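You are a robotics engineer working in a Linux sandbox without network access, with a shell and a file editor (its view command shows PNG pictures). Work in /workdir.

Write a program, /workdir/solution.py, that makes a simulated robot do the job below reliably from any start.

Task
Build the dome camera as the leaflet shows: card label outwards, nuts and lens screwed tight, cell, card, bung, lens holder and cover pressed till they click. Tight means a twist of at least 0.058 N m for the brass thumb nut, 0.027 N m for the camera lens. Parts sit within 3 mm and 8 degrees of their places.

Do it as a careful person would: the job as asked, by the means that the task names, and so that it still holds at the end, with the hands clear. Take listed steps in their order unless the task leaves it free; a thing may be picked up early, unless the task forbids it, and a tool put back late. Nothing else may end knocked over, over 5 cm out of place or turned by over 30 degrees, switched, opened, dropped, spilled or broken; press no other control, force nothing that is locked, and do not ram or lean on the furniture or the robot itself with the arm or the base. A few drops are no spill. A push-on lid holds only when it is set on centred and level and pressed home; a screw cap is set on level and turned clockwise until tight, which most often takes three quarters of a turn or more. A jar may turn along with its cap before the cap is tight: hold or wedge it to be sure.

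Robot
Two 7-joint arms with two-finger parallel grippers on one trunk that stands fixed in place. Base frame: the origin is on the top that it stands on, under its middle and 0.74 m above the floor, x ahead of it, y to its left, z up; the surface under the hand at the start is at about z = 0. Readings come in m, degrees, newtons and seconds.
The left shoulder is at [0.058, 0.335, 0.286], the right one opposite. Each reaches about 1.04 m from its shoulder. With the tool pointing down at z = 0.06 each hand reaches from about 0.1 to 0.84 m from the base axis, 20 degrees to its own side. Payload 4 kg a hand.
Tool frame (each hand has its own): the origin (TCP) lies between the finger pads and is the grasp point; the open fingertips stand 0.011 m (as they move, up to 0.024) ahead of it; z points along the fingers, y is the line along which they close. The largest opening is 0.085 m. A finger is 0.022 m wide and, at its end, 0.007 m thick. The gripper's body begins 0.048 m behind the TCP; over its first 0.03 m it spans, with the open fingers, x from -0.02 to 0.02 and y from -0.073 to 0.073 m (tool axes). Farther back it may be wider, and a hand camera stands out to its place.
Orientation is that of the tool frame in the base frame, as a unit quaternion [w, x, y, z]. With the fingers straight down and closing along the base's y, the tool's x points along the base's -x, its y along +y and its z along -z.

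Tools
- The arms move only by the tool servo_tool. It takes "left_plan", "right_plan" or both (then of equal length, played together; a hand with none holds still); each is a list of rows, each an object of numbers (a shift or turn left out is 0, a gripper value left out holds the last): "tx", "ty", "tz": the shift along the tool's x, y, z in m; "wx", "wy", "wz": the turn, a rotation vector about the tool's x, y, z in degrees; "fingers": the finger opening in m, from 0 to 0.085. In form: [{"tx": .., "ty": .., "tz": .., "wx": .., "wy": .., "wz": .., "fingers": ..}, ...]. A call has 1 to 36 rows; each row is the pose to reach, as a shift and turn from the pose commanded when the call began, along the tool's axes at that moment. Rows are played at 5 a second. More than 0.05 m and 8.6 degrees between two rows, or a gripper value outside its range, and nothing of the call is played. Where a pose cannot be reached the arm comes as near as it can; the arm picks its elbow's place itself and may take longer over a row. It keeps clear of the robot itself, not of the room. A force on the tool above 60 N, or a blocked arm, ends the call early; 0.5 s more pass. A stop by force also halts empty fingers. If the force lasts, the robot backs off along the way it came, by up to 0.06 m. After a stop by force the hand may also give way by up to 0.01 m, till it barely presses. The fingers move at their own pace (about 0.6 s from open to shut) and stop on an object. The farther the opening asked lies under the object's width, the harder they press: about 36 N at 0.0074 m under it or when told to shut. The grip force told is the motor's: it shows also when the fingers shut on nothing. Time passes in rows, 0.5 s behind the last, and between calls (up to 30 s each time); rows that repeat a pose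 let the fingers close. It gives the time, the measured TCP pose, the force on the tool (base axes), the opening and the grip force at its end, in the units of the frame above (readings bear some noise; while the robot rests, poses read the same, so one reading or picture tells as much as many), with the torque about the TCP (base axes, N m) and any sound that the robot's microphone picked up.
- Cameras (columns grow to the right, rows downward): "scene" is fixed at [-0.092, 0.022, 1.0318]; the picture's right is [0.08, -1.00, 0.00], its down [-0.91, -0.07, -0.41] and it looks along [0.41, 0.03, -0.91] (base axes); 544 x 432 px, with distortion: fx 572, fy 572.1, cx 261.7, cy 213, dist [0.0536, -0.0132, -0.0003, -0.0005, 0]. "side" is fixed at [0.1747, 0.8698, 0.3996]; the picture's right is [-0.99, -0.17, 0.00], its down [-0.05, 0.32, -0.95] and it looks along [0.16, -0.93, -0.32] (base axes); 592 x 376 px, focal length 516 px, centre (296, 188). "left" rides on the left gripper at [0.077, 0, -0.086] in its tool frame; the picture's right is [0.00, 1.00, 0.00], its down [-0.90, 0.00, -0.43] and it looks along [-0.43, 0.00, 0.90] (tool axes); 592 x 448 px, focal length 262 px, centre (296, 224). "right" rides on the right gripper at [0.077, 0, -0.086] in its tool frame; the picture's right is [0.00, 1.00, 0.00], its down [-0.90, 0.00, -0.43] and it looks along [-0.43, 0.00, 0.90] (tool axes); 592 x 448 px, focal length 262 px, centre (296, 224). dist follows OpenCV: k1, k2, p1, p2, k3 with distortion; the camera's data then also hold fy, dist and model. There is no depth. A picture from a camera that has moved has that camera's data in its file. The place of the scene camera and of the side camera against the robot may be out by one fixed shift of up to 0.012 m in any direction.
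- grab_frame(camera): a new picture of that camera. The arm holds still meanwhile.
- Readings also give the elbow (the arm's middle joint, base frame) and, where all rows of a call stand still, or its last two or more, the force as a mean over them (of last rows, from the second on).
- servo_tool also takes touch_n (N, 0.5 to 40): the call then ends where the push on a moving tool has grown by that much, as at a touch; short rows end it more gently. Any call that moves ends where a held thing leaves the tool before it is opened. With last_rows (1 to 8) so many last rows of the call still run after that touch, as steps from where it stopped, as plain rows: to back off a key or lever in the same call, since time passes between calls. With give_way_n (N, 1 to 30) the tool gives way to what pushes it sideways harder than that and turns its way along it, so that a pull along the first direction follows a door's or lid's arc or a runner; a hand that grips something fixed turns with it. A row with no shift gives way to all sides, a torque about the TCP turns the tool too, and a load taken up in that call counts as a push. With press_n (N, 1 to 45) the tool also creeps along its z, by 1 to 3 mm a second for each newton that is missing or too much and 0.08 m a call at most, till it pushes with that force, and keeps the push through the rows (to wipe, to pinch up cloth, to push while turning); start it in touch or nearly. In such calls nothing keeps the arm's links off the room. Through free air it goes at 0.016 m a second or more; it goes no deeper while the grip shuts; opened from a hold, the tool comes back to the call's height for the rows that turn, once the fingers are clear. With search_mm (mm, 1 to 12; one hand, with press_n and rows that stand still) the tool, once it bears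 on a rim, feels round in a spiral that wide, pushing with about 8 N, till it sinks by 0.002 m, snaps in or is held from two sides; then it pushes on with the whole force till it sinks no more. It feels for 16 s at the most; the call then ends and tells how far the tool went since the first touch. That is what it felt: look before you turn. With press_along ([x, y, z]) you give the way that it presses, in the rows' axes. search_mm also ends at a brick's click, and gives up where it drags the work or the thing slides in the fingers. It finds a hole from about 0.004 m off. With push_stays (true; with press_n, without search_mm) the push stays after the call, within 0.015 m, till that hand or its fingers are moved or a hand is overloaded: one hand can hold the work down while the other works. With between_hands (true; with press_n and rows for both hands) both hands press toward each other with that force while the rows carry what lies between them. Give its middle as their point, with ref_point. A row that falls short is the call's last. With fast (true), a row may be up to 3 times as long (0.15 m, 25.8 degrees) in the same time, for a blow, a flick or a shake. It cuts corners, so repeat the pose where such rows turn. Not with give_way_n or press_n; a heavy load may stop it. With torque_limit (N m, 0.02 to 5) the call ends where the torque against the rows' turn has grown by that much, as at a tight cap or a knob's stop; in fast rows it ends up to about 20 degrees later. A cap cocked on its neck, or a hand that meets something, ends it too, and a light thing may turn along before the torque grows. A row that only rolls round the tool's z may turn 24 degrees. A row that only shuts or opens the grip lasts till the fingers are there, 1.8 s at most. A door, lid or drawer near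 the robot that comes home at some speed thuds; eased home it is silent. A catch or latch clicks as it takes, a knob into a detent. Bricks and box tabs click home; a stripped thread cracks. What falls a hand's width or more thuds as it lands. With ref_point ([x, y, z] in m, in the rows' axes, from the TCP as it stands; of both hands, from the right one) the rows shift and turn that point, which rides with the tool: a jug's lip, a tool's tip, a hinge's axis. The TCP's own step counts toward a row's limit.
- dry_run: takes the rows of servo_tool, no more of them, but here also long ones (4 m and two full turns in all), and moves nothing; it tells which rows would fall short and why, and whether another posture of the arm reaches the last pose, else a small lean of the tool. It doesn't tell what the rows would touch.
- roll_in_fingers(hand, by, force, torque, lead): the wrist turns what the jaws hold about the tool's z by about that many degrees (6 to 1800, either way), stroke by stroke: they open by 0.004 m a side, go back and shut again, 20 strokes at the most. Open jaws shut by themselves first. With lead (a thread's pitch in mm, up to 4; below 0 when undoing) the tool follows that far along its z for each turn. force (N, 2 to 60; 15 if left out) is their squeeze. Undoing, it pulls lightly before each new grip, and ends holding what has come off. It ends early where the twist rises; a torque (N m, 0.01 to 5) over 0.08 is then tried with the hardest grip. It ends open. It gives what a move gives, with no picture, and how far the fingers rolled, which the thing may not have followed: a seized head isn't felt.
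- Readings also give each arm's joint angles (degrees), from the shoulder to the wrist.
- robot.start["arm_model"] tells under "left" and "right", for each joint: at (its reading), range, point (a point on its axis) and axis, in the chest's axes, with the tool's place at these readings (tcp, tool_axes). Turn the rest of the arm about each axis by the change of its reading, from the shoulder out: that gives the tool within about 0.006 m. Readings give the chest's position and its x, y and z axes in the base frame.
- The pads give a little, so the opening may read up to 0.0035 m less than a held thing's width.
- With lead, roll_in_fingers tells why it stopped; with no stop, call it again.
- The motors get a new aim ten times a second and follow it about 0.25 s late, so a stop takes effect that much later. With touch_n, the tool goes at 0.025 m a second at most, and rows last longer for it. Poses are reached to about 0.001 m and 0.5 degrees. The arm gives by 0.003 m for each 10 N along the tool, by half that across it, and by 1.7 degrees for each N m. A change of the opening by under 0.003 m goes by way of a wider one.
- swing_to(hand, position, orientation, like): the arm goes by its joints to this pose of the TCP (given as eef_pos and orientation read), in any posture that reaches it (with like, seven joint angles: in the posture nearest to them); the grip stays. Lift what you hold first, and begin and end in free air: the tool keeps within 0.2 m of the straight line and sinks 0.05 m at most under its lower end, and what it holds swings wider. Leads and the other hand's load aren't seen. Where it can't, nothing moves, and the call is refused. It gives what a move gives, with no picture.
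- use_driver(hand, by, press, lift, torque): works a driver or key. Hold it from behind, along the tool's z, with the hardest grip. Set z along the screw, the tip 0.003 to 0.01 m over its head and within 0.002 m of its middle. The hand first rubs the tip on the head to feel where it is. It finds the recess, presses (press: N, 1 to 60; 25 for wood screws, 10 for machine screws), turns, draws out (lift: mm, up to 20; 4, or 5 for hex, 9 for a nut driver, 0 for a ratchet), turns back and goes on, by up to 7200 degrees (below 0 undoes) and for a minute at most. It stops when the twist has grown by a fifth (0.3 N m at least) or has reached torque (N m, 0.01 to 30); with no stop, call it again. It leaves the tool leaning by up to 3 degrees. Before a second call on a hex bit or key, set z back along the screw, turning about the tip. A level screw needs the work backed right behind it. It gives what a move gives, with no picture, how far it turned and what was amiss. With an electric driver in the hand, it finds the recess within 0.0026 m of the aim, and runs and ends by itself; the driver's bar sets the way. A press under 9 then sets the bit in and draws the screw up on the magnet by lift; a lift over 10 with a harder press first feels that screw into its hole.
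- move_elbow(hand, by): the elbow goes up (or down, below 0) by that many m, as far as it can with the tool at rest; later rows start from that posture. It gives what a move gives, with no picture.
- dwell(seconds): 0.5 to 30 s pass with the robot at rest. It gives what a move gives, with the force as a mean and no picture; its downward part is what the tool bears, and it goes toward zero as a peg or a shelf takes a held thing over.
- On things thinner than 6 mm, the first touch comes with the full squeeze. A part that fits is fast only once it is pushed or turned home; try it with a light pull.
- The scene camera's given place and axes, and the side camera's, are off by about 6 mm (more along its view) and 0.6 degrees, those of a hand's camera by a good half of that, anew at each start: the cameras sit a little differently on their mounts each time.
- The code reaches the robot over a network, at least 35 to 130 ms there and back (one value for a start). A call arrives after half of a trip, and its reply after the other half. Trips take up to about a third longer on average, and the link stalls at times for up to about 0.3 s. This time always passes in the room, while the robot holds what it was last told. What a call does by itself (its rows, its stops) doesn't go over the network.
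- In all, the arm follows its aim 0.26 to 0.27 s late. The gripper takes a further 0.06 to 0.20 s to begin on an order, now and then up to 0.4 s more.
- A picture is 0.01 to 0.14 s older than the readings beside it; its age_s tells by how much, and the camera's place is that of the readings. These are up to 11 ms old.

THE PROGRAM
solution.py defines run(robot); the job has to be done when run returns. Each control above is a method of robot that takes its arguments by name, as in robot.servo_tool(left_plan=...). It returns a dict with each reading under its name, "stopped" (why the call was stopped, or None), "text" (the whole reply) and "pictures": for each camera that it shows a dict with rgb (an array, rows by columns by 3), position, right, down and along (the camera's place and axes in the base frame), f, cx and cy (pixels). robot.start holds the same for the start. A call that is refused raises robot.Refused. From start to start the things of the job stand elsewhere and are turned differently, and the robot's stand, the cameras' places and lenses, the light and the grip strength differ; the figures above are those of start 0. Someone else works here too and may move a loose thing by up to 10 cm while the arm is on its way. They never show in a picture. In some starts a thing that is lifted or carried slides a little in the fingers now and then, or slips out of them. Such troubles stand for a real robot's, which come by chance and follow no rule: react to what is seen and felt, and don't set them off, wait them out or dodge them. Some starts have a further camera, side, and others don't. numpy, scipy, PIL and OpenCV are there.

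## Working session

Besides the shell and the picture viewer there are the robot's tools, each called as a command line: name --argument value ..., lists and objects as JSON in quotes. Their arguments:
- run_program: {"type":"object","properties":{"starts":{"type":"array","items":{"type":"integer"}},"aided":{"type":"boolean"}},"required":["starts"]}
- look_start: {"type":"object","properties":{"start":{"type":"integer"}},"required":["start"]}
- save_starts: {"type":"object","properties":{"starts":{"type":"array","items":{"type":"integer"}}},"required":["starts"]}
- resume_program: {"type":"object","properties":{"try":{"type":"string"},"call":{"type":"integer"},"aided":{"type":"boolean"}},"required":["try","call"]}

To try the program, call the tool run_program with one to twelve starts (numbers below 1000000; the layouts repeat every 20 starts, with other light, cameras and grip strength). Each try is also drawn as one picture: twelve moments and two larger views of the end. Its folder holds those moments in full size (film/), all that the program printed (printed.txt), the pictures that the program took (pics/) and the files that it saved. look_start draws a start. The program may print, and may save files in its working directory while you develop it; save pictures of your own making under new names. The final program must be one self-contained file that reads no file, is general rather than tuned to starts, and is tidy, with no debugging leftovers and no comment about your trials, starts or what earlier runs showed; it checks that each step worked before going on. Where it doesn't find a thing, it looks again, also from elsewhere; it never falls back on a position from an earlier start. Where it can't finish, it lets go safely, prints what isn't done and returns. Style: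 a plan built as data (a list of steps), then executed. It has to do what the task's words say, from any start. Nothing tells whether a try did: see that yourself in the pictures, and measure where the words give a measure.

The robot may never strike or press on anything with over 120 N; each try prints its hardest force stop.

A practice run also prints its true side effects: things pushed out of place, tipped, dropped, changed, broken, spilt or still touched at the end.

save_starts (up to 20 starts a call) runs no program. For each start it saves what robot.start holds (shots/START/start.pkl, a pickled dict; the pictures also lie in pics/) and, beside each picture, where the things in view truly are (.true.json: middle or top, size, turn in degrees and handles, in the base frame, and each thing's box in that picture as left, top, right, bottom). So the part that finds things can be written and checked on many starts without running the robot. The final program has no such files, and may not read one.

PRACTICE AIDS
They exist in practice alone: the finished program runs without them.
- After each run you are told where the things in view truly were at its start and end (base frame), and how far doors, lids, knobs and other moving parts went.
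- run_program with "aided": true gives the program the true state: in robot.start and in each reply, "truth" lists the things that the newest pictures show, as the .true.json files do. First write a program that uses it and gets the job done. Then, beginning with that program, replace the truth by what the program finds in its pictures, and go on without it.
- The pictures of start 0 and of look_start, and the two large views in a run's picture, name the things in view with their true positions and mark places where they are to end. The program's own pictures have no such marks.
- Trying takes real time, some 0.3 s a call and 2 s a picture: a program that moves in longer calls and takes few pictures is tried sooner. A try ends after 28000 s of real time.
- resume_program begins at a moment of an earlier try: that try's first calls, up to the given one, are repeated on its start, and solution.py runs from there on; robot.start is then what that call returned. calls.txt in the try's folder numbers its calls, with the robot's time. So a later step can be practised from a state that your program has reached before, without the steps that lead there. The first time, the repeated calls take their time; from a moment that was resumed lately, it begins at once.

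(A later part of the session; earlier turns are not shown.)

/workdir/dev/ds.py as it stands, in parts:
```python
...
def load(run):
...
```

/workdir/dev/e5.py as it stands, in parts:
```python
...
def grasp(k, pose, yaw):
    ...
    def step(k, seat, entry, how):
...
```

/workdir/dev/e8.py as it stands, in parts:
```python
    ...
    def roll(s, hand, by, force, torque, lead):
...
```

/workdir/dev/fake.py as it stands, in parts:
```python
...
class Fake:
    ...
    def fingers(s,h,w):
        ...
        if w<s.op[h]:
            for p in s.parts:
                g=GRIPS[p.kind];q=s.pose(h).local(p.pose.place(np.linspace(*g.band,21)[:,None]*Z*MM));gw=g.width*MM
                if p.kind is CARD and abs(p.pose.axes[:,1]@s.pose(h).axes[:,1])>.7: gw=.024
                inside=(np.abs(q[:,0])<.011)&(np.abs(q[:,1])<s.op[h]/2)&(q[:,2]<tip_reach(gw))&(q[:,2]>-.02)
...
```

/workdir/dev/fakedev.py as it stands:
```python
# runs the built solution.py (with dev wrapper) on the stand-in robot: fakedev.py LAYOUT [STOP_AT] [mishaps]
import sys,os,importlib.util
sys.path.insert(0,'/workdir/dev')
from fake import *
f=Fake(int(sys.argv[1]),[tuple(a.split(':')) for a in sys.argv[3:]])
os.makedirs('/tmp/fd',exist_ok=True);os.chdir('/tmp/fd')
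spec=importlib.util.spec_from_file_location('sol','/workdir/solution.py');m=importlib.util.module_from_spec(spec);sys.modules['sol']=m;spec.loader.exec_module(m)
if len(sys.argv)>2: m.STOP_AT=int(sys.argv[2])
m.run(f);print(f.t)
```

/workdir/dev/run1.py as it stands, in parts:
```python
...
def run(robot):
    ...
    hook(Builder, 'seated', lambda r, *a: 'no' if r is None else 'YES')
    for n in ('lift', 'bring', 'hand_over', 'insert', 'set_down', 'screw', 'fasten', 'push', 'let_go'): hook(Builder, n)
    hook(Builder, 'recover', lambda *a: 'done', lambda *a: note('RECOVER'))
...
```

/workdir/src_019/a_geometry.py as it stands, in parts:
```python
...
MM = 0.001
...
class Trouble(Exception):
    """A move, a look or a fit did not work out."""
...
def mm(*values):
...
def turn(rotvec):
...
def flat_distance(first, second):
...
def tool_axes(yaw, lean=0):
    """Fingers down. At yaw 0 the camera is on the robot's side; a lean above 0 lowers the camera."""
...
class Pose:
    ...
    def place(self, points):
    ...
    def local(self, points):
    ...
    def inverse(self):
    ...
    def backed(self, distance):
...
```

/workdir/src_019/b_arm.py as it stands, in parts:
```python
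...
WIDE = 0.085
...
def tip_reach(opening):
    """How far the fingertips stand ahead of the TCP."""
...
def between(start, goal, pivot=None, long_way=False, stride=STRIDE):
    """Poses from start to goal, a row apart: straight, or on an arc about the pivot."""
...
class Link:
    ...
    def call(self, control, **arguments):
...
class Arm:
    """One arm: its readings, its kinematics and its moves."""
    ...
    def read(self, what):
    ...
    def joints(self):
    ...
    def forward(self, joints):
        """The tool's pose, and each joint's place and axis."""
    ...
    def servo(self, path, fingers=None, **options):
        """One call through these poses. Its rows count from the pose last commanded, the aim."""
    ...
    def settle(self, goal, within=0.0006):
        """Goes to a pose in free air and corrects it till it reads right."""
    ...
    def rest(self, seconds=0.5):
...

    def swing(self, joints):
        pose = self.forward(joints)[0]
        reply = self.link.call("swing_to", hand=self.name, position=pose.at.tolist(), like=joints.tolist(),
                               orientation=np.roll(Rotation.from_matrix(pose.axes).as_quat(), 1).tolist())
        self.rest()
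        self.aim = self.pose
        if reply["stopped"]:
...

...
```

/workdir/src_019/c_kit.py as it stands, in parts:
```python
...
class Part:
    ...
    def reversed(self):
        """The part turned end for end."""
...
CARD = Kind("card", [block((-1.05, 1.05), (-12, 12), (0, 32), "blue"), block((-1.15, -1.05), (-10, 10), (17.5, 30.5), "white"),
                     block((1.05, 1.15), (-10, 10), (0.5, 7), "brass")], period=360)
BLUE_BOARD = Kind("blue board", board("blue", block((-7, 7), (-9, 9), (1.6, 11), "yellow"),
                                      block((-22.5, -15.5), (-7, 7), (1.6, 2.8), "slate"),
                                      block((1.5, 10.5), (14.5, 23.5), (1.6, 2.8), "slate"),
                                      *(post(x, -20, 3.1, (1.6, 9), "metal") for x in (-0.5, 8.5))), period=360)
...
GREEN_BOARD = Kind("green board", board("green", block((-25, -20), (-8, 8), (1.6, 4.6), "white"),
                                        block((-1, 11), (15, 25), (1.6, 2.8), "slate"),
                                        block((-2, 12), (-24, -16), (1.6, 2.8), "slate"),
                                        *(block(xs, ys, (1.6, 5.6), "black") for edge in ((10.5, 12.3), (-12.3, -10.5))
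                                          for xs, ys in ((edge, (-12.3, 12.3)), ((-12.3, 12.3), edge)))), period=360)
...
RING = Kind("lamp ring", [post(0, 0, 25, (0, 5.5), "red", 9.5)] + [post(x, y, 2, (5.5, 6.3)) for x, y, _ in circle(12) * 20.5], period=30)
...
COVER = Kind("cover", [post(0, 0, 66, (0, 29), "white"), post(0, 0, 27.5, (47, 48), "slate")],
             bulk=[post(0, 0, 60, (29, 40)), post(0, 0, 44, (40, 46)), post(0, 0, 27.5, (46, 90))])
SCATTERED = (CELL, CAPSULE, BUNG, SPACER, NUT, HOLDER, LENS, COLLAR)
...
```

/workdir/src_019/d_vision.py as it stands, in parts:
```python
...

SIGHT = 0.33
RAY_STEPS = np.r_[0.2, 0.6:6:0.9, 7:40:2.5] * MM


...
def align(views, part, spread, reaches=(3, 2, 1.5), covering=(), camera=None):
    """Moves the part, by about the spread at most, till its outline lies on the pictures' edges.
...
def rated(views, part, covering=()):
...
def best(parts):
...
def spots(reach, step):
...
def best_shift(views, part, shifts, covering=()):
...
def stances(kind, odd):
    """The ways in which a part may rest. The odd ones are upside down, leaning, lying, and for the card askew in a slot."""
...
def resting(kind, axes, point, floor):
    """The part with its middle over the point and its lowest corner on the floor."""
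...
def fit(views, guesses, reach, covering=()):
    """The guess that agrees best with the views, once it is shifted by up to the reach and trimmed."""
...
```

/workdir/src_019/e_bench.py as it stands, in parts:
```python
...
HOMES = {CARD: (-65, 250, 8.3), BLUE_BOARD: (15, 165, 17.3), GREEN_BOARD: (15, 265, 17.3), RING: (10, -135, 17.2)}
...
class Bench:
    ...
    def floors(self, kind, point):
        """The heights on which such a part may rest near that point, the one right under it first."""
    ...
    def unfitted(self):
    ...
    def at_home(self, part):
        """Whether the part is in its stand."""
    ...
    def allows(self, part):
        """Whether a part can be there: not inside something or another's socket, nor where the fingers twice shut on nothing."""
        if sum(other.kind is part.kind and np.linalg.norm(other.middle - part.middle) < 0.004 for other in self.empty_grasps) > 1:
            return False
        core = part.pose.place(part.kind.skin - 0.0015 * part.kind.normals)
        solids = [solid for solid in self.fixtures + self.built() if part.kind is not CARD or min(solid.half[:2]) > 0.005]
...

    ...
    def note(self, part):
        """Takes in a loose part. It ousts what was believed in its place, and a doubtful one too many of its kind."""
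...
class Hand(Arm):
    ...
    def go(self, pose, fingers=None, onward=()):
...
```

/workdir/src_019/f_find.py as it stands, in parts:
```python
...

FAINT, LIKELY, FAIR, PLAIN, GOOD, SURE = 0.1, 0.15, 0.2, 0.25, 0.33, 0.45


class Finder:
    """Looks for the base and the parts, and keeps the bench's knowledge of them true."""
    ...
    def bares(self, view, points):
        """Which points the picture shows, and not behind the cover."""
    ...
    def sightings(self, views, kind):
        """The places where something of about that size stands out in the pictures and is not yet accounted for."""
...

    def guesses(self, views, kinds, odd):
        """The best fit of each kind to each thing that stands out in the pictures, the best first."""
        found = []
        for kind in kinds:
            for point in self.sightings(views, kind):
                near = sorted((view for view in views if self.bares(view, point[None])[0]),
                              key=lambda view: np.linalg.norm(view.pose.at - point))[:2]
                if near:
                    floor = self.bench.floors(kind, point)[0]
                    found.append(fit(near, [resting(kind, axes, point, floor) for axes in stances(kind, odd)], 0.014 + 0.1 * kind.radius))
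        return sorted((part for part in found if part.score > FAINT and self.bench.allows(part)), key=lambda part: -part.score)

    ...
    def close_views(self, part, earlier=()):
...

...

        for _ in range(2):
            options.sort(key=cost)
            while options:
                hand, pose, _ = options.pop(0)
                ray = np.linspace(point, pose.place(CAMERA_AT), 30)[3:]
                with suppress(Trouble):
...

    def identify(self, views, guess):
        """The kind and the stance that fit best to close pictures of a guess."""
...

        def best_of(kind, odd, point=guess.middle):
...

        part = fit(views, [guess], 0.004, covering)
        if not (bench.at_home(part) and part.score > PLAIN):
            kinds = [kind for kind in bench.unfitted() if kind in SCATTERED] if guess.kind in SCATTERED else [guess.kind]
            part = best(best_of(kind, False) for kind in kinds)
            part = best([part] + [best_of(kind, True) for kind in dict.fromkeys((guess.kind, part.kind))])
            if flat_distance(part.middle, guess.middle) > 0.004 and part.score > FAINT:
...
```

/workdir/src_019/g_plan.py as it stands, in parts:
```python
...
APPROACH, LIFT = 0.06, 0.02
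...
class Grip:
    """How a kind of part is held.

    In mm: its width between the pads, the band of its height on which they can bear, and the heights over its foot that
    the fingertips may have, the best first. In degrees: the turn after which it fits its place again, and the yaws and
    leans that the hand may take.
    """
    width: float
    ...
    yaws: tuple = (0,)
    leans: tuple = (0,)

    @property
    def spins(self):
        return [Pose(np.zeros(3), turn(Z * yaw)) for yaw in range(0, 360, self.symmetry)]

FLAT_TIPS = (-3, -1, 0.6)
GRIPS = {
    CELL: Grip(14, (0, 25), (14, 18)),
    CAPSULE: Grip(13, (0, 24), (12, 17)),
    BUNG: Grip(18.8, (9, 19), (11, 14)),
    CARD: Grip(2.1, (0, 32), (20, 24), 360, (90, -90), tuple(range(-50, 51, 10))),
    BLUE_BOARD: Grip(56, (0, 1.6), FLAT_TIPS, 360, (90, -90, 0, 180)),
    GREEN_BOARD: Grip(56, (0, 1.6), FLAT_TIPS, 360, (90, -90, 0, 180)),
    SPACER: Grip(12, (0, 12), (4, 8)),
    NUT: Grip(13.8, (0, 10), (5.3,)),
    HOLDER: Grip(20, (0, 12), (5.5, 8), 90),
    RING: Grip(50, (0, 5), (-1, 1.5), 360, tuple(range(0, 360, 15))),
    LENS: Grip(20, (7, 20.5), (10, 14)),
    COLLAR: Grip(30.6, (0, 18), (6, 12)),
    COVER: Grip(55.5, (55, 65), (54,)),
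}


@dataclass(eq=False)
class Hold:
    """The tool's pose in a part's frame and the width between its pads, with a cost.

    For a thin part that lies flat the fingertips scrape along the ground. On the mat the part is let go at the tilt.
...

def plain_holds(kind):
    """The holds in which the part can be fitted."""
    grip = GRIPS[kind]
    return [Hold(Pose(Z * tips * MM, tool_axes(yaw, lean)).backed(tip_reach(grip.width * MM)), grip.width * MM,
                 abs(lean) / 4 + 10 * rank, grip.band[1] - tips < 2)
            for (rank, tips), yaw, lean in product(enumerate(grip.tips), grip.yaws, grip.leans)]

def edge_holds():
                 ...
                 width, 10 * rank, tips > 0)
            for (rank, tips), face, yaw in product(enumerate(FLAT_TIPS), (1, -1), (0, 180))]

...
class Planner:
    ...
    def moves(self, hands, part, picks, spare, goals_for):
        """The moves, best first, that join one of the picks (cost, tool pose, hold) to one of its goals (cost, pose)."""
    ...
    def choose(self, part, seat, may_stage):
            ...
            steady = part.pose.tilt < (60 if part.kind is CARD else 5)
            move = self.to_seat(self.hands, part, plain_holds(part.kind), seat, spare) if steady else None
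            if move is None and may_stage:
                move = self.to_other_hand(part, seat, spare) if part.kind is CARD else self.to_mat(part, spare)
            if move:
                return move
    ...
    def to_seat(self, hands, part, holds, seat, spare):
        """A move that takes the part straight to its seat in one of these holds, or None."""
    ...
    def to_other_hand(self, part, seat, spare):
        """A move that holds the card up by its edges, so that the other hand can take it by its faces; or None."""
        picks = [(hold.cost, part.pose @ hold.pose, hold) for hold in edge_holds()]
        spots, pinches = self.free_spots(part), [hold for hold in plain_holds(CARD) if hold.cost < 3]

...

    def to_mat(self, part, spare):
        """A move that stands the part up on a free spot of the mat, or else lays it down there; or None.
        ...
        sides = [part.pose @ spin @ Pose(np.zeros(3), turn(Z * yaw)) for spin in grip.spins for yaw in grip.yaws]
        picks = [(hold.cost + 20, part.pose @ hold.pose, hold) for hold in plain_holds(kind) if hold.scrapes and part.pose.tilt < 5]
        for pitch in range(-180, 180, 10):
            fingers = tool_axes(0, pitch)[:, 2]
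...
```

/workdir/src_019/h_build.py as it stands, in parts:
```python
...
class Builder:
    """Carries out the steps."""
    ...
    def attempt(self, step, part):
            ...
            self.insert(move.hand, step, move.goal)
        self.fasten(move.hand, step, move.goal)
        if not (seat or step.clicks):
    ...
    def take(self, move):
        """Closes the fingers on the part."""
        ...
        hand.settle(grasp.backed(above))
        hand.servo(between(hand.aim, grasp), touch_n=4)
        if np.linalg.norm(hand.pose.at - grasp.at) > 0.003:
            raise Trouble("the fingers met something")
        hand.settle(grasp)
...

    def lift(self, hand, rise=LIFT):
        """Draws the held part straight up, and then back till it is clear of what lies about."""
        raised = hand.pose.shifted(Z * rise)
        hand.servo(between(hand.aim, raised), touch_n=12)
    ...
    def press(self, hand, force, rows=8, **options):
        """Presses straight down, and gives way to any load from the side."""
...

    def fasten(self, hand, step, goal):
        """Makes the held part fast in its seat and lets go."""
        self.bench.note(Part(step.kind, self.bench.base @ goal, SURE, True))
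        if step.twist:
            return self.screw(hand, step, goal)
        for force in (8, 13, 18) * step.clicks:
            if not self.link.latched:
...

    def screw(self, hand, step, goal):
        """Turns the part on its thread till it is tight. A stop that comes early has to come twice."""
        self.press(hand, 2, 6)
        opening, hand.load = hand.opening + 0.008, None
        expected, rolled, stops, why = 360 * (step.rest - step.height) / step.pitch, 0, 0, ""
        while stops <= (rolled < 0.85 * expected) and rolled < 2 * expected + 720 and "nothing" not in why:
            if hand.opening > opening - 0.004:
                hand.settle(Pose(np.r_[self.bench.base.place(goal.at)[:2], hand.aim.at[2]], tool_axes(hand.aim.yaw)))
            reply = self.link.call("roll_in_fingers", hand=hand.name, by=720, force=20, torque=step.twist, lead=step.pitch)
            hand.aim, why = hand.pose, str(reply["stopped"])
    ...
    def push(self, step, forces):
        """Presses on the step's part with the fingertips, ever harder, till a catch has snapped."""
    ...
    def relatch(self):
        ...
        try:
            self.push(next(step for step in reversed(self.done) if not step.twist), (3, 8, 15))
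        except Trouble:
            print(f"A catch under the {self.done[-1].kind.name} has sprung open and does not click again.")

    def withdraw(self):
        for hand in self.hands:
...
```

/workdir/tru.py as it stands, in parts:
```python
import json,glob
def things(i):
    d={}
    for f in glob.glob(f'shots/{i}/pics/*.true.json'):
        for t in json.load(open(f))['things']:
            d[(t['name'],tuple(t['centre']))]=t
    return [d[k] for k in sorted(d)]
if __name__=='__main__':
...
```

```bash
cd /workdir; python - <<'EOF'
import re
def sub(path, old, new, count=1):
    s=open(path).read()
    assert s.count(old)>=1, (path, old)
    if count==1: assert s.count(old)==1, ('many', path, old)
    open(path,'w').write(s.replace(old,new))

# ---- planner
P='src/g_plan.py'
sub(P,'''    In mm: its width between the pads, the band of its height on which they can bear, and the heights over its foot that
    the fingertips may have, the best first. In degrees: the turn after which it fits its place again, and the yaws and
    leans that the hand may take.
    """''','''    In mm: its width between the pads, the band of its height on which they can bear, the heights over its foot that
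    the fingertips may have, the best first, and their offset along its x. In degrees: the turn after which it fits its
    place again, and the yaws and leans that the hand may take.
    """''')
sub(P,'''    leans: tuple = (0,)

''','''    leans: tuple = (0,)
    offset: float = 0.0

''')
sub(P,'''FLAT_TIPS = (-3, -1, 0.6)
GRIPS''','''GRIPS''')
sub(P,'Grip(56, (0, 1.6), FLAT_TIPS,','Grip(56, (0, 1.6), (-3, -1),',2)
sub(P,'NUT: Grip(13.8, (0, 10), (5.3,)),','NUT: Grip(13.8, (0, 10), (4.7,)),')
sub(P,'(-1, 1.5), 360','(-1, 1), 360')
sub(P,'''    COVER: Grip(55.5, (55, 65), (54,)),
}
''','''    COVER: Grip(55.5, (55, 65), (54,)),
}
# A board that lies flat is too thin to be taken by its edges, so it is taken by its tallest fitting.
FITTING_GRIPS = {
    BLUE_BOARD: Grip(14, (1.6, 11), (4,), 360, (90, -90)),
    GREEN_BOARD: Grip(24.6, (1.6, 5.6), (2.2,), 360, (0, 180), offset=-14.5),
}
''')
sub(P,'''def plain_holds(kind):
    """The holds in which the part can be fitted."""
    grip = GRIPS[kind]
    return [Hold(Pose(Z * tips * MM, tool_axes(yaw, lean)).backed(tip_reach(grip.width * MM)), grip.width * MM,
                 abs(lean) / 4 + 10 * rank, grip.band[1] - tips < 2)
''','''def plain_holds(grip):
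    """The holds of an upright part from above."""
    return [Hold(Pose(mm(grip.offset, 0, tips), tool_axes(yaw, lean)).backed(tip_reach(grip.width * MM)), grip.width * MM,
                 abs(lean) / 4 + 10 * rank, grip.band[1] - tips < 3.5)
''')
sub(P,'product(enumerate(FLAT_TIPS), (1, -1), (0, 180))','product(enumerate((-3, -1, 0.6)), (1, -1), (0, 180))')
sub(P,'''            move = self.to_seat(self.hands, part, plain_holds(part.kind), seat, spare) if steady else None
            if move is None and may_stage:
                move = self.to_other_hand(part, seat, spare) if part.kind is CARD else self.to_mat(part, spare)
''','''            move = self.to_seat(self.hands, part, plain_holds(GRIPS[part.kind]), seat, spare) if steady else None
            if move is None and may_stage and part.kind is CARD:
                move = self.to_other_hand(part, seat, spare)
            elif move is None and may_stage:
                move = self.to_stand(part, spare) if part.kind in FITTING_GRIPS else self.to_mat(part, spare)
''')
sub(P,'for hold in plain_holds(CARD) if','for hold in plain_holds(GRIPS[CARD]) if')
sub(P,'''    def to_mat(self, part, spare):''','''    def to_stand(self, part, spare):
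        """A move that lays a board back on its stand, held by its edges or else by a fitting; or None."""
        home = self.bench.base.inverse() @ self.bench.home(part.kind)
        goals = [(abs(yaw) / 30, home @ Pose(np.zeros(3), turn(Z * yaw))) for yaw in (0, 90, -90, 180)]
        for grip in (GRIPS[part.kind], FITTING_GRIPS[part.kind]):
            picks = [(hold.cost, part.pose @ hold.pose, hold) for hold in plain_holds(grip)]
            for move in self.moves(self.hands, part, picks, spare, lambda hand, hold: goals):
                return replace(move, staging=True)
        return None

    def to_mat(self, part, spare):''')
sub(P,'''        picks = [(hold.cost + 20, part.pose @ hold.pose, hold) for hold in plain_holds(kind) if hold.scrapes and part.pose.tilt < 5]
''','''        picks = []
''')

# ---- finder
F='src/f_find.py'
sub(F,'''    def guesses(self, views, kinds, odd):
        """The best fit of each kind to each thing that stands out in the pictures, the best first."""
        found = []
        for kind in kinds:
            for point in self.sightings(views, kind):
                near = sorted((view for view in views if self.bares(view, point[None])[0]),
                              key=lambda view: np.linalg.norm(view.pose.at - point))[:2]
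                if near:
                    floor = self.bench.floors(kind, point)[0]
                    found.append(fit(near, [resting(kind, axes, point, floor) for axes in stances(kind, odd)], 0.014 + 0.1 * kind.radius))
''','''    def guess_at(self, point, views, kind, odd):
        """The best fit of that kind near the point, in the two nearest pictures that show it."""
        near = sorted((view for view in views if self.bares(view, point[None])[0]), key=lambda view: np.linalg.norm(view.pose.at - point))
        floor = self.bench.floors(kind, point)[0]
        parts = [resting(kind, axes, point, floor) for axes in stances(kind, odd)]
        return fit(near[:2], parts, 0.014 + 0.1 * kind.radius) if near else parts[0]

    def guesses(self, views, kinds, odd):
        """The best fit of each kind to each thing that stands out in the pictures, the best first."""
        found = []
        for kind in kinds:
            points = self.sightings(views, kind)
            if odd and kind in HOMES:
                points = sorted(points, key=lambda point: -self.guess_at(point, views, kind, False).score)[:4]
            found += [self.guess_at(point, views, kind, odd) for point in points]
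''')
sub(F,'''    def identify(self, views, guess):''','''    def in_stand(self, views, guess, covering):
        """The fit of a guess near its stand as sitting squarely in it. The card's slot leaves it no turn."""
        if guess.kind not in HOMES or flat_distance(guess.pose.at, self.bench.home(guess.kind).at) > 0.02:
            return replace(guess, score=0)
        turns = guess.kind is not CARD
        part = Part(guess.kind, Pose(np.r_[guess.pose.at[:2], HOMES[guess.kind][2] * MM], turn(Z * guess.pose.yaw * turns)))
        part = align(views, best_shift(views, part, spots(0.006, 0.001), covering), (1.5, 1.5, 0, 0, 0, 6 * turns), covering=covering)
        return rated(views, part, covering)

    def identify(self, views, guess):''')
sub(F,'''        part = fit(views, [guess], 0.004, covering)
        if not (bench.at_home(part) and part.score > PLAIN):
            kinds = [kind for kind in bench.unfitted() if kind in SCATTERED] if guess.kind in SCATTERED else [guess.kind]
            part = best(best_of(kind, False) for kind in kinds)
''','''        part = self.in_stand(views, guess, covering)
        if not (bench.at_home(part) and part.score > GOOD):
            kinds = [kind for kind in bench.unfitted() if kind in SCATTERED] if guess.kind in SCATTERED else [guess.kind]
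            part = best([part] + [best_of(kind, False) for kind in kinds])
''')
sub(F,'''FAINT, LIKELY, FAIR, PLAIN, GOOD, SURE = 0.1, 0.15, 0.2, 0.25, 0.33, 0.45


''','''
''') if False else None

E='src/e_bench.py'
sub(E,'''        """Whether a part can be there: not inside something or another's socket, nor where the fingers twice shut on nothing."""
        if sum(other.kind is part.kind and np.linalg.norm(other.middle - part.middle) < 0.004 for other in self.empty_grasps) > 1:
            return False
''','''        """Whether a part can be there: not inside something or another's socket, nor in doubt where the fingers twice found nothing."""
        misses = sum(other.kind is part.kind and np.linalg.norm(other.middle - part.middle) < 0.004 for other in self.empty_grasps)
        if misses > 1 and part.score < SURE:
            return False
''')
sub(F,'''FAINT, LIKELY, FAIR, PLAIN, GOOD, SURE = 0.1, 0.15, 0.2, 0.25, 0.33, 0.45


class''','''class''')
sub('src/d_vision.py','''SIGHT = 0.33
''','''SIGHT = 0.33
FAINT, LIKELY, FAIR, PLAIN, GOOD, SURE = 0.1, 0.15, 0.2, 0.25, 0.33, 0.45  # grades of how well a part fits to pictures
''')

# ---- arm
A='src/b_arm.py'
sub(A,'''    def swing(self, joints):
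        pose = self.forward(joints)[0]
        reply = self.link.call("swing_to", hand=self.name, position=pose.at.tolist(), like=joints.tolist(),
                               orientation=np.roll(Rotation.from_matrix(pose.axes).as_quat(), 1).tolist())
        self.rest()
''','''    def swing(self, joints, halvings=2):
        """Goes to a posture by the joints; if that is refused, in halves."""
        pose = self.forward(joints)[0]
        try:
            reply = self.link.call("swing_to", hand=self.name, position=pose.at.tolist(), like=joints.tolist(),
                                   orientation=np.roll(Rotation.from_matrix(pose.axes).as_quat(), 1).tolist())
        except Trouble:
            if not halvings:
                raise
            self.swing((self.joints + joints) / 2, halvings - 1)
            return self.swing(joints, halvings - 1)
        self.rest()
''')

# ---- builder
B='src/h_build.py'
sub(B,'self.fasten(move.hand, step, move.goal)','self.fasten(move, step)')
sub(B,'''        hand.servo(between(hand.aim, grasp), touch_n=4)
        if np.linalg.norm(hand.pose.at - grasp.at) > 0.003:
''','''        if hand.servo(between(hand.aim, grasp), touch_n=4)["stopped"] and np.linalg.norm(hand.pose.at - grasp.at) > 0.003:
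''')
sub(B,'''    def lift(self, hand, rise=LIFT):
        """Draws the held part straight up, and then back till it is clear of what lies about."""
''','''    def untwist(self, hand):
        """Yaws the hand till the held part no longer twists it, so that the part does not jam in a slot."""
        for _ in range(6):
            twist = hand.read("torque")[2]
            if abs(twist) < 0.07:
                break
            hand.move(Pose(hand.aim.at, turn(Z * np.sign(twist)) @ hand.aim.axes))
            hand.rest()

    def lift(self, hand, rise=LIFT):
        """Draws the held part straight up, and then back till it is clear of what lies about."""
        self.untwist(hand)
''')
sub(B,'''    def fasten(self, hand, step, goal):
        """Makes the held part fast in its seat and lets go."""
        self.bench.note(Part(step.kind, self.bench.base @ goal, SURE, True))
        if step.twist:
            return self.screw(hand, step, goal)
''','''    def fasten(self, move, step):
        """Makes the held part fast in its seat and lets go."""
        hand, seat = move.hand, self.bench.base @ move.goal
        self.bench.note(Part(step.kind, seat, SURE, True))
        if step.twist:
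            return self.screw(hand, step, (seat @ move.hold.pose).at)
''')
sub(B,'''    def screw(self, hand, step, goal):
        """Turns the part on its thread till it is tight. A stop that comes early has to come twice."""
        self.press(hand, 2, 6)
        opening, hand.load = hand.opening + 0.008, None
        expected, rolled, stops, why = 360 * (step.rest - step.height) / step.pitch, 0, 0, ""
        while stops <= (rolled < 0.85 * expected) and rolled < 2 * expected + 720 and "nothing" not in why:
            if hand.opening > opening - 0.004:
                hand.settle(Pose(np.r_[self.bench.base.place(goal.at)[:2], hand.aim.at[2]], tool_axes(hand.aim.yaw)))
''','''    def screw(self, hand, step, last):
        """Turns the part on its thread till it is tight, with the hand kept on the way to its last place.

        A stop that comes early has to come twice.
        """
        self.press(hand, 2, 6)
        opening, hand.load, travel = hand.opening + 0.008, None, step.rest - step.height
        expected, rolled, stops, why = 360 * travel / step.pitch, 0, 0, ""
        while stops <= (rolled < 0.85 * expected) and rolled < 2 * expected + 720 and "nothing" not in why:
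            if hand.opening > opening - 0.004:
                rise = np.clip(hand.aim.at[2] - last[2], 0, travel * MM * max(0, 1 - rolled / (1.2 * expected)))
                hand.settle(Pose(last + Z * rise, tool_axes(hand.aim.yaw)))
''')
sub(B,'''        try:
            self.push(next(step for step in reversed(self.done) if not step.twist), (3, 8, 15))
        except Trouble:
            print(f"A catch under the {self.done[-1].kind.name} has sprung open and does not click again.")
''','''        for _ in range(2):
            with suppress(Trouble):
                return self.push(next(step for step in reversed(self.done) if not step.twist), (3, 8, 15))
        print(f"A catch under the {self.done[-1].kind.name} has sprung open and does not click again.")
''')

# ---- fake
sub('dev/fake.py','''            for p in s.parts:
                g=GRIPS[p.kind];q=s.pose(h).local(p.pose.place(np.linspace(*g.band,21)[:,None]*Z*MM));gw=g.width*MM
''','''            for p,g in [(p,G[p.kind]) for G in (GRIPS,FITTING_GRIPS) for p in s.parts if p.kind in G]:
                q=s.pose(h).local(p.pose.place(np.linspace(*g.band,21)[:,None]*Z*MM+X*g.offset*MM));gw=g.width*MM
''')
EOF
grep -n "plain_holds\|FLAT_TIPS" src/* dev/*.py; ./build
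```

```text
src/g_plan.py:98:def plain_holds(grip):
src/g_plan.py:175:            move = self.to_seat(self.hands, part, plain_holds(GRIPS[part.kind]), seat, spare) if steady else None
src/g_plan.py:194:        spots, pinches = self.free_spots(part), [hold for hold in plain_holds(GRIPS[CARD]) if hold.cost < 3]
src/g_plan.py:214:            picks = [(hold.cost, part.pose @ hold.pose, hold) for hold in plain_holds(grip)]
dev/t8.py:6:    for c,h in plain_holds(st.kind)[:24 if st.kind is RING else 1]:
1933 solution.py
```

```bash
cd /workdir/dev; (timeout 550 python fake.py plan 17 3 "slip:blue board" "slip:green board" "slip:lamp ring" > /tmp/p1.txt 2>&1 &) ; timeout 550 python fake.py plan 0 9 "slip:card" "slip:blue board" "slip:green board" "slip:lamp ring" > /tmp/p2.txt 2>&1; sleep 5; grep -vE "spacer|nut|cell|capsule|bung" /tmp/p1.txt /tmp/p2.txt | cut -c1-170
```

```text
/tmp/p1.txt:  (made up lens )
/tmp/p1.txt:=== layout 17 [ 0.27 -0.02  0.  ]
/tmp/p1.txt:  t 120 GRIP card right bear 12.2 dy 0.4 tool tilt 0 part tilt 0
/tmp/p1.txt:  t 135 FIT card right err [0.2 0.2 0. ] yaw -0 tilt 0
/tmp/p1.txt:  t 143 GRIP blue board right bear 1.6 dy 0.2 tool tilt 0 part tilt 0
/tmp/p1.txt:  t 144 ~~ slips blue board
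/tmp/p1.txt:Trying the blue board again: it slipped out of the fingers.
/tmp/p1.txt:  t 152 GRIP blue board right bear 6.7 dy -0.1 tool tilt 0 part tilt 0
/tmp/p1.txt:  t 167 SET blue board tilt 0 drop 0.0 tool tilt 0 [0.0153 0.1653 0.0228]
/tmp/p1.txt:  t 174 GRIP blue board right bear 1.6 dy -0.0 tool tilt 0 part tilt 0
/tmp/p1.txt:  t 187 FIT blue board right err [-0. -0.  0.] yaw 0 tilt 0
/tmp/p1.txt:  t 310 GRIP green board right bear 1.6 dy 0.1 tool tilt 0 part tilt 0
/tmp/p1.txt:  t 311 ~~ slips green board
/tmp/p1.txt:Trying the green board again: it slipped out of the fingers.
/tmp/p1.txt:  t 322 GRIP green board right bear 4.0 dy -0.1 tool tilt 0 part tilt 0
/tmp/p1.txt:  t 333 SET green board tilt 0 drop 0.0 tool tilt 0 [0.0153 0.2653 0.0201]
/tmp/p1.txt:  t 342 GRIP green board right bear 1.6 dy -0.0 tool tilt 0 part tilt 0
/tmp/p1.txt:  t 355 FIT green board right err [-0.  -0.   0.1] yaw -0 tilt 0
/tmp/p1.txt:  t1000 GRIP lens holder left bear 6.3 dy 0.2 tool tilt 0 part tilt 0
/tmp/p1.txt:  t1012 FIT lens holder left err [ 0.3 -0.1  0.3] yaw 0 tilt 0
/tmp/p1.txt:  t1019 GRIP lamp ring left bear 5.0 dy 0.1 tool tilt 0 part tilt 0
/tmp/p1.txt:  t1021 ~~ slips lamp ring
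/tmp/p1.txt:Trying the lamp ring again: it slipped out of the fingers.
/tmp/p1.txt:  t1028 GRIP lamp ring left bear 4.0 dy -0.3 tool tilt 0 part tilt 0
/tmp/p1.txt:  t1045 FIT lamp ring left err [-0.1  0.3  0.2] yaw 0 tilt 0
/tmp/p1.txt:  t1056 GRIP lens left bear 13.5 dy 0.0 tool tilt 10 part tilt 0
/tmp/p1.txt:  t1069 SET lens tilt 0 drop 0.0 tool tilt 10 [0.1    0.06   0.0185]
/tmp/p1.txt:  t1077 GRIP lens left bear 10.3 dy 0.0 tool tilt 0 part tilt 0
/tmp/p1.txt:  t1277 FIT lens left err [-0.   0.   0.2] yaw -15 tilt 0
/tmp/p1.txt:  t1285 GRIP collar left bear 12.0 dy -0.0 tool tilt 0 part tilt 0
/tmp/p1.txt:  t1297 FIT collar left err [-0.   0.   0.2] yaw -15 tilt 0
/tmp/p1.txt:  t1310 GRIP cover right bear 10.0 dy -0.0 tool tilt 0 part tilt 0
/tmp/p1.txt:  t1331 FIT cover right err [-0.   0.   1.3] yaw -150 tilt 0
/tmp/p1.txt:The dome camera is built.
/tmp/p1.txt:--- done 17 sim 1336 cpu 46 pics 0
/tmp/p1.txt:=== layout 3 [ 0.27 -0.12  0.  ]
/tmp/p1.txt:  t 135 GRIP card right bear 12.2 dy -0.0 tool tilt 0 part tilt 0
/tmp/p1.txt:  t 148 FIT card right err [-0. -0.  0.] yaw 0 tilt 0
/tmp/p1.txt:  t 156 GRIP blue board right bear 1.6 dy -0.0 tool tilt 0 part tilt 0
/tmp/p1.txt:  t 158 ~~ slips blue board
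/tmp/p1.txt:Trying the blue board again: it slipped out of the fingers.
/tmp/p1.txt:  t 168 GRIP blue board right bear 6.7 dy -0.1 tool tilt 0 part tilt 0
/tmp/p1.txt:  t 183 SET blue board tilt 0 drop 0.0 tool tilt 0 [0.0149 0.1649 0.0228]
/tmp/p1.txt:  t 190 GRIP blue board right bear 1.6 dy -0.2 tool tilt 0 part tilt 0
/tmp/p1.txt:  t 203 FIT blue board right err [-0. -0.  0.] yaw -0 tilt 0
/tmp/p2.txt:=== layout 0 [0.32 0.03 0.  ]
/tmp/p2.txt:  t  82 GRIP card right bear 12.2 dy 0.1 tool tilt 0 part tilt 0
/tmp/p2.txt:  t  84 ~~ slips card
/tmp/p2.txt:Trying the card again: it slipped out of the fingers.
/tmp/p2.txt:  t  93 GRIP card right bear 18.3 dy -0.3 tool tilt 0 part tilt 90
/tmp/p2.txt:  t 109 GRIP card left bear 12.2 dy 0.0 tool tilt 45 part tilt 45
/tmp/p2.txt:  t 110 HANDED [0.13   0.0413 0.0863]
/tmp/p2.txt:  t 128 FIT card left err [0. 0. 0.] yaw 0 tilt 0
/tmp/p2.txt:  t 135 GRIP blue board left bear 1.6 dy 0.0 tool tilt 0 part tilt 0
/tmp/p2.txt:  t 137 ~~ slips blue board
/tmp/p2.txt:Trying the blue board again: it slipped out of the fingers.
/tmp/p2.txt:  t 146 GRIP blue board left bear 6.7 dy -0.2 tool tilt 0 part tilt 0
/tmp/p2.txt:  t 163 SET blue board tilt 0 drop 0.0 tool tilt 0 [0.015  0.165  0.0228]
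/tmp/p2.txt:  t 170 GRIP blue board left bear 1.6 dy -0.0 tool tilt 0 part tilt 0
/tmp/p2.txt:  t 183 FIT blue board left err [ 0. -0.  0.] yaw 0 tilt 0
/tmp/p2.txt:  t 257 GRIP green board left bear 1.6 dy -0.0 tool tilt 0 part tilt 0
/tmp/p2.txt:  t 259 ~~ slips green board
/tmp/p2.txt:Trying the green board again: it slipped out of the fingers.
/tmp/p2.txt:  t 270 GRIP green board left bear 4.0 dy -0.0 tool tilt 0 part tilt 0
/tmp/p2.txt:  t 283 SET green board tilt 0 drop 0.0 tool tilt 0 [0.015  0.265  0.0201]
/tmp/p2.txt:  t 292 GRIP green board left bear 1.6 dy -0.2 tool tilt 0 part tilt 0
/tmp/p2.txt:  t 305 FIT green board left err [0.  0.  0.1] yaw -0 tilt 0
/tmp/p2.txt:  t 976 GRIP lens holder left bear 6.3 dy -0.3 tool tilt 0 part tilt 0
/tmp/p2.txt:  t 989 FIT lens holder left err [-0.   0.   0.3] yaw 0 tilt 0
/tmp/p2.txt:  t 997 GRIP lamp ring left bear 5.0 dy -0.1 tool tilt 0 part tilt 0
/tmp/p2.txt:  t 998 ~~ slips lamp ring
/tmp/p2.txt:Trying the lamp ring again: it slipped out of the fingers.
/tmp/p2.txt:  t1006 GRIP lamp ring left bear 3.8 dy -0.1 tool tilt 0 part tilt 0
/tmp/p2.txt:  t1018 FIT lamp ring left err [-0.   0.   0.2] yaw 0 tilt 0
/tmp/p2.txt:  t1031 GRIP lens left bear 13.5 dy 0.4 tool tilt 20 part tilt 0
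/tmp/p2.txt:  t1046 SET lens tilt 0 drop 0.0 tool tilt 20 [ 0.1001 -0.0601  0.0185]
/tmp/p2.txt:  t1053 GRIP lens left bear 10.3 dy 0.3 tool tilt 0 part tilt 0
/tmp/p2.txt:  t1253 FIT lens left err [-0.   0.   0.2] yaw 180 tilt 0
/tmp/p2.txt:  t1262 GRIP collar left bear 12.0 dy 0.0 tool tilt 0 part tilt 0
/tmp/p2.txt:  t1275 FIT collar left err [-0.   0.   0.2] yaw -180 tilt 0
/tmp/p2.txt:  t1288 GRIP cover right bear 10.0 dy -0.0 tool tilt 0 part tilt 0
/tmp/p2.txt:  t1301 FIT cover right err [-0.   0.   1.3] yaw -0 tilt 0
/tmp/p2.txt:The dome camera is built.
/tmp/p2.txt:--- done 17 sim 1306 cpu 34 pics 0
/tmp/p2.txt:=== layout 9 [ 0.32 -0.02  0.  ]
/tmp/p2.txt:  t 109 GRIP card right bear 12.2 dy 0.1 tool tilt 0 part tilt 0
/tmp/p2.txt:  t 111 ~~ slips card
/tmp/p2.txt:Trying the card again: it slipped out of the fingers.
/tmp/p2.txt:  t 121 GRIP card right bear 18.3 dy -0.3 tool tilt 0 part tilt 90
/tmp/p2.txt:  t 137 GRIP card left bear 12.2 dy 0.0 tool tilt 45 part tilt 45
/tmp/p2.txt:  t 138 HANDED [ 0.13   -0.0187  0.0863]
/tmp/p2.txt:  t 159 FIT card left err [0. 0. 0.] yaw 0 tilt 0
/tmp/p2.txt:  t 166 GRIP blue board left bear 1.6 dy -0.0 tool tilt 0 part tilt 0
/tmp/p2.txt:  t 168 ~~ slips blue board
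/tmp/p2.txt:Trying the blue board again: it slipped out of the fingers.
/tmp/p2.txt:  t 177 GRIP blue board left bear 6.7 dy 0.2 tool tilt 0 part tilt 0
/tmp/p2.txt:  t 190 SET blue board tilt 0 drop 0.0 tool tilt 0 [0.015  0.165  0.0228]
/tmp/p2.txt:  t 197 GRIP blue board left bear 1.6 dy 0.0 tool tilt 0 part tilt 0
/tmp/p2.txt:  t 210 FIT blue board left err [0. 0. 0.] yaw -0 tilt 0
/tmp/p2.txt:  t 283 GRIP green board left bear 1.6 dy 0.0 tool tilt 0 part tilt 0
/tmp/p2.txt:  t 285 ~~ slips green board
/tmp/p2.txt:Trying the green board again: it slipped out of the fingers.
/tmp/p2.txt:  t 295 GRIP green board left bear 4.0 dy 0.0 tool tilt 0 part tilt 0
/tmp/p2.txt:  t 309 SET green board tilt 0 drop 0.0 tool tilt 0 [0.015  0.265  0.0201]
/tmp/p2.txt:  t 318 GRIP green board left bear 1.6 dy 0.3 tool tilt 0 part tilt 0
/tmp/p2.txt:  t 331 FIT green board left err [0.  0.  0.1] yaw -0 tilt 0
/tmp/p2.txt:  t 980 GRIP lens holder right bear 10.3 dy -0.0 tool tilt 20 part tilt 0
/tmp/p2.txt:  t 994 SET lens holder tilt 0 drop 0.0 tool tilt 20 [0.1001 0.0601 0.018 ]
/tmp/p2.txt:  t1002 GRIP lens holder right bear 6.3 dy 0.3 tool tilt 0 part tilt 0
/tmp/p2.txt:  t1013 FIT lens holder right err [-0.  -0.   0.3] yaw 180 tilt 0
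/tmp/p2.txt:  t1020 GRIP lamp ring right bear 5.0 dy -0.1 tool tilt 0 part tilt 0
/tmp/p2.txt:  t1022 ~~ slips lamp ring
/tmp/p2.txt:Trying the lamp ring again: it slipped out of the fingers.
/tmp/p2.txt:  t1030 GRIP lamp ring right bear 3.8 dy -0.0 tool tilt 0 part tilt 0
/tmp/p2.txt:  t1041 FIT lamp ring right err [-0.  -0.   0.2] yaw -0 tilt 0
/tmp/p2.txt:  t1050 GRIP lens right bear 13.5 dy 0.0 tool tilt 10 part tilt 0
/tmp/p2.txt:  t1066 SET lens tilt 0 drop 0.0 tool tilt 10 [ 0.0999 -0.06    0.0185]
/tmp/p2.txt:  t1073 GRIP lens right bear 10.3 dy 0.1 tool tilt 0 part tilt 0
/tmp/p2.txt:  t1273 FIT lens right err [-0.  -0.   0.2] yaw -60 tilt 0
/tmp/p2.txt:  t1285 GRIP collar right bear 12.0 dy 0.0 tool tilt 0 part tilt 0
/tmp/p2.txt:  t1299 FIT collar right err [-0.  -0.   0.2] yaw -15 tilt 0
/tmp/p2.txt:  t1308 GRIP cover right bear 10.0 dy 0.0 tool tilt 0 part tilt 0
/tmp/p2.txt:  t1321 FIT cover right err [0.  0.  1.3] yaw -0 tilt 0
/tmp/p2.txt:The dome camera is built.
/tmp/p2.txt:--- done 17 sim 1326 cpu 42 pics 0
```

```bash
cd /workdir; cat > dev/inj.py <<'EOF'

def inject(R, note):
    rng = np.random.default_rng(int(abs(R.start['left_eef_pos'][0] * 1e4) + abs(R.start['right_eef_pos'][1] * 1e7)))
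    sets = [(CARD, GREEN_BOARD), (CARD, BLUE_BOARD), (BLUE_BOARD, RING), (CARD, RING), (GREEN_BOARD, COVER), (CARD, COVER), (BLUE_BOARD, GREEN_BOARD), (CARD, GREEN_BOARD, RING)]
    todo = list(sets[rng.integers(len(sets))]); note('INJECT', [k.name for k in todo])
    armed = {}
    _bring, _play, _do = Builder.bring, Arm.play, Builder.do
    def bring(s, hand, goal, rise):
        if hand.load.kind in todo:
            todo.remove(hand.load.kind); armed[hand] = int(rng.integers(1, 5))
        try: _bring(s, hand, goal, rise)
        finally: armed.clear()
    def play(s, path, fingers=None):
        if s in armed and path:
            if armed[s] > len(path):
                armed[s] -= len(path); return _play(s, path, fingers)
            _play(s, path[:armed.pop(s)], fingers); note('DROPPING', s.load.kind.name, (s.pose.at * 1e3).round())
            s.grip(min(WIDE, s.width + 0.012)); s.grip(0)
            raise Trouble('injected drop')
        return _play(s, path, fingers)
    def do(s, step):
        try: _do(s, step)
        except Trouble as e:
            if step.kind is not CARD: raise
            print('CARD FAILED', e); s.done.append(step); s.link.latched = True
            s.bench.loose = [p for p in s.bench.loose if p.kind is not CARD]; s.bench.fitted.append(Part(CARD, step.seat))
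    Builder.bring, Arm.play, Builder.do = bring, play, do
EOF
sed -i "s/'set_down', 'screw', 'fasten'/'set_down', 'screw', 'untwist', 'fasten'/" dev/run1.py
./build dev/rec.py dev/run1.py dev/inj.py; tail -8 /tmp/p1.txt; time timeout 560 python dev/fakedev.py 1 10 2>&1 | tail -40; grep -E "INJECT|DROPPING|CRASH|choose" /tmp/fd/log.txt
```

```text
2085 solution.py
  t1123 GRIP lens right bear 10.9 dy 0.0 tool tilt 0 part tilt 0
  t1325 FIT lens right err [ 0. -0.  0.] yaw -75 tilt 0
  t1334 GRIP collar right bear 12.0 dy 0.0 tool tilt 0 part tilt 0
  t1349 FIT collar right err [-0.  -0.   0.2] yaw -90 tilt 0
  t1358 GRIP cover right bear 10.0 dy 0.0 tool tilt 0 part tilt 0
  t1372 FIT cover right err [0.  0.  1.3] yaw -0 tilt 0
The dome camera is built.
--- done 17 sim 1382 cpu 68 pics 0
  t 178 GRIP cell right bear 10.7 dy 0.4 tool tilt 0 part tilt 0
  t 194 FIT cell right err [ 0.  -0.2  1. ] yaw 92 tilt 0
  t 225 GRIP capsule right bear 11.4 dy -0.2 tool tilt 0 part tilt 0
  t 238 FIT capsule right err [0.  0.  0.1] yaw 76 tilt 0
  t 254 GRIP bung right bear 8.1 dy 0.0 tool tilt 0 part tilt 0
  t 266 FIT bung right err [-0.  -0.   2.2] yaw 100 tilt 0
  t 282 GRIP card right bear 12.2 dy 0.2 tool tilt 0 part tilt 0
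  t 287 SET card tilt 0 drop 43.1 tool tilt 0 [-0.0494  0.1806  0.0671]
Trying the card again: injected drop.
  t 307 GRIP card right bear 12.2 dy 0.3 tool tilt 0 part tilt 0
  t 320 FIT card right err [-0.  -0.1  0. ] yaw 0 tilt 0
  t 337 GRIP blue board right bear 1.6 dy 0.2 tool tilt 0 part tilt 0
  t 350 FIT blue board right err [-0.  -0.1  0. ] yaw 0 tilt 0
  t 367 GRIP spacer right bear 9.7 dy -0.2 tool tilt 10 part tilt 0
  t 380 SET spacer tilt 0 drop 0.0 tool tilt 10 [-0.0801  0.0899  0.014 ]
  t 396 GRIP spacer right bear 8.0 dy 0.3 tool tilt 0 part tilt 0
  t 410 FIT spacer right err [0.2 0.  0. ] yaw 64 tilt 0
  t 426 GRIP spacer right bear 8.0 dy 0.2 tool tilt 0 part tilt 0
  t 440 FIT spacer right err [-0.1  0.   0. ] yaw -106 tilt 0
  t 455 GRIP spacer right bear 8.0 dy 0.0 tool tilt 0 part tilt 0
  t 469 FIT spacer right err [0. 0. 0.] yaw 135 tilt 0
  t 485 GRIP green board right bear 1.6 dy 0.1 tool tilt 0 part tilt 0
  t 489 SET green board tilt 0 drop 45.5 tool tilt 0 [0.0181 0.2399 0.0563]
# INJECT ['card', 'green board', 'lamp ring']
# choose right grasp [184.  348.   46.5] yaw 165 tilt 0 goal [  6.  -45.3  14. ] yaw 165 tilt 0 cpu 0.3
# choose right grasp [241.  327.   44.5] yaw 135 tilt 0 goal [ 6.  45.3 14. ] yaw 135 tilt 0 cpu 0.8
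# choose right grasp [374.  183.1  43.4] yaw -120 tilt 0 goal [ 45.2 -22.   16.3] yaw -120 tilt 0 cpu 0.1
# choose right grasp [205.  230.1  52.6] yaw -90 tilt 0 goal [-46.6   0.   16. ] yaw 0 tilt 0 cpu 0.1
# DROPPING card [221. 160.  95.]
# choose right grasp [220.6 160.6  52.3] yaw -90 tilt 0 goal [-46.6   0.   16. ] yaw 0 tilt 0 cpu 0.1
# choose right grasp [285.  145.   34.2] yaw -90 tilt 0 goal [ 0.  0. 20.] yaw 0 tilt 0 cpu 0.2
# choose right grasp [ 99.7 201.4  27.2] yaw -165 tilt 10 goal [-79.9  90.1   8. ] yaw -150 tilt 0 STAGING cpu 3.1
# choose right grasp [395.  -54.   36.5] yaw -60 tilt 0 goal [-20.  -20.   21.7] yaw 15 tilt 0 cpu 0.2
# choose right grasp [178.  -49.   36.5] yaw -105 tilt 0 goal [-20.   20.   21.7] yaw -45 tilt 0 cpu 0.2
# choose right grasp [190.   69.9  36.5] yaw -120 tilt 0 goal [21.   0.  21.7] yaw -180 tilt 0 cpu 0.3
# choose right grasp [285.  245.1  34.2] yaw -90 tilt 0 goal [ 0.   0.  33.6] yaw 0 tilt 0 cpu 0.1
# DROPPING green board [288. 220.  70.]
real	9m20.021s
user	9m16.475s
sys	0m1.183s
```

```bash
cd /workdir; awk '/DROPPING green/{f=1} f' /tmp/fd/log.txt | grep "^#" | cut -c1-200 | head -30; grep -E "^# (search|calibrate)" /tmp/fd/log.txt | cut -c1-150; grep -oE "cpu [0-9.]+$" /tmp/fd/log.txt | sort -k2 -n | tail -5
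```

```text
# DROPPING green board [288. 220.  70.]
# TROUBLE in travel : injected drop
# TROUBLE in bring : injected drop
# TROUBLE in insert : injected drop
# RECOVER
# scout 2 cpu 0.9
# identify 2 views: green board [288.7 220.2  18. ] tilt 15 yaw 0.0 s 0.16  cpu 14.8
# scout 3 cpu 1.4
# identify 2 views: green board [289.2 219.4  18. ] tilt 15 yaw -1.1 s 0.21  cpu 14.5
# scout 19 cpu 22.6
# identify 2 views: green board [287.5 220.8  18. ] tilt 15 yaw -0.1 s 0.16  cpu 15.9
# calibrate True base [270. -20.   0.]  offs [array([-0.1, -0. ,  0.1]), array([-0.1,  0. ,  0.1])] cpu 12.8
# search missing []
# search missing []
cpu 18.4
cpu 22.6
cpu 24.3
cpu 24.4
cpu 68.4
```

```bash
cd /workdir; rm -rf src_021; cp -r src src_021
```

```text
(no output)
```

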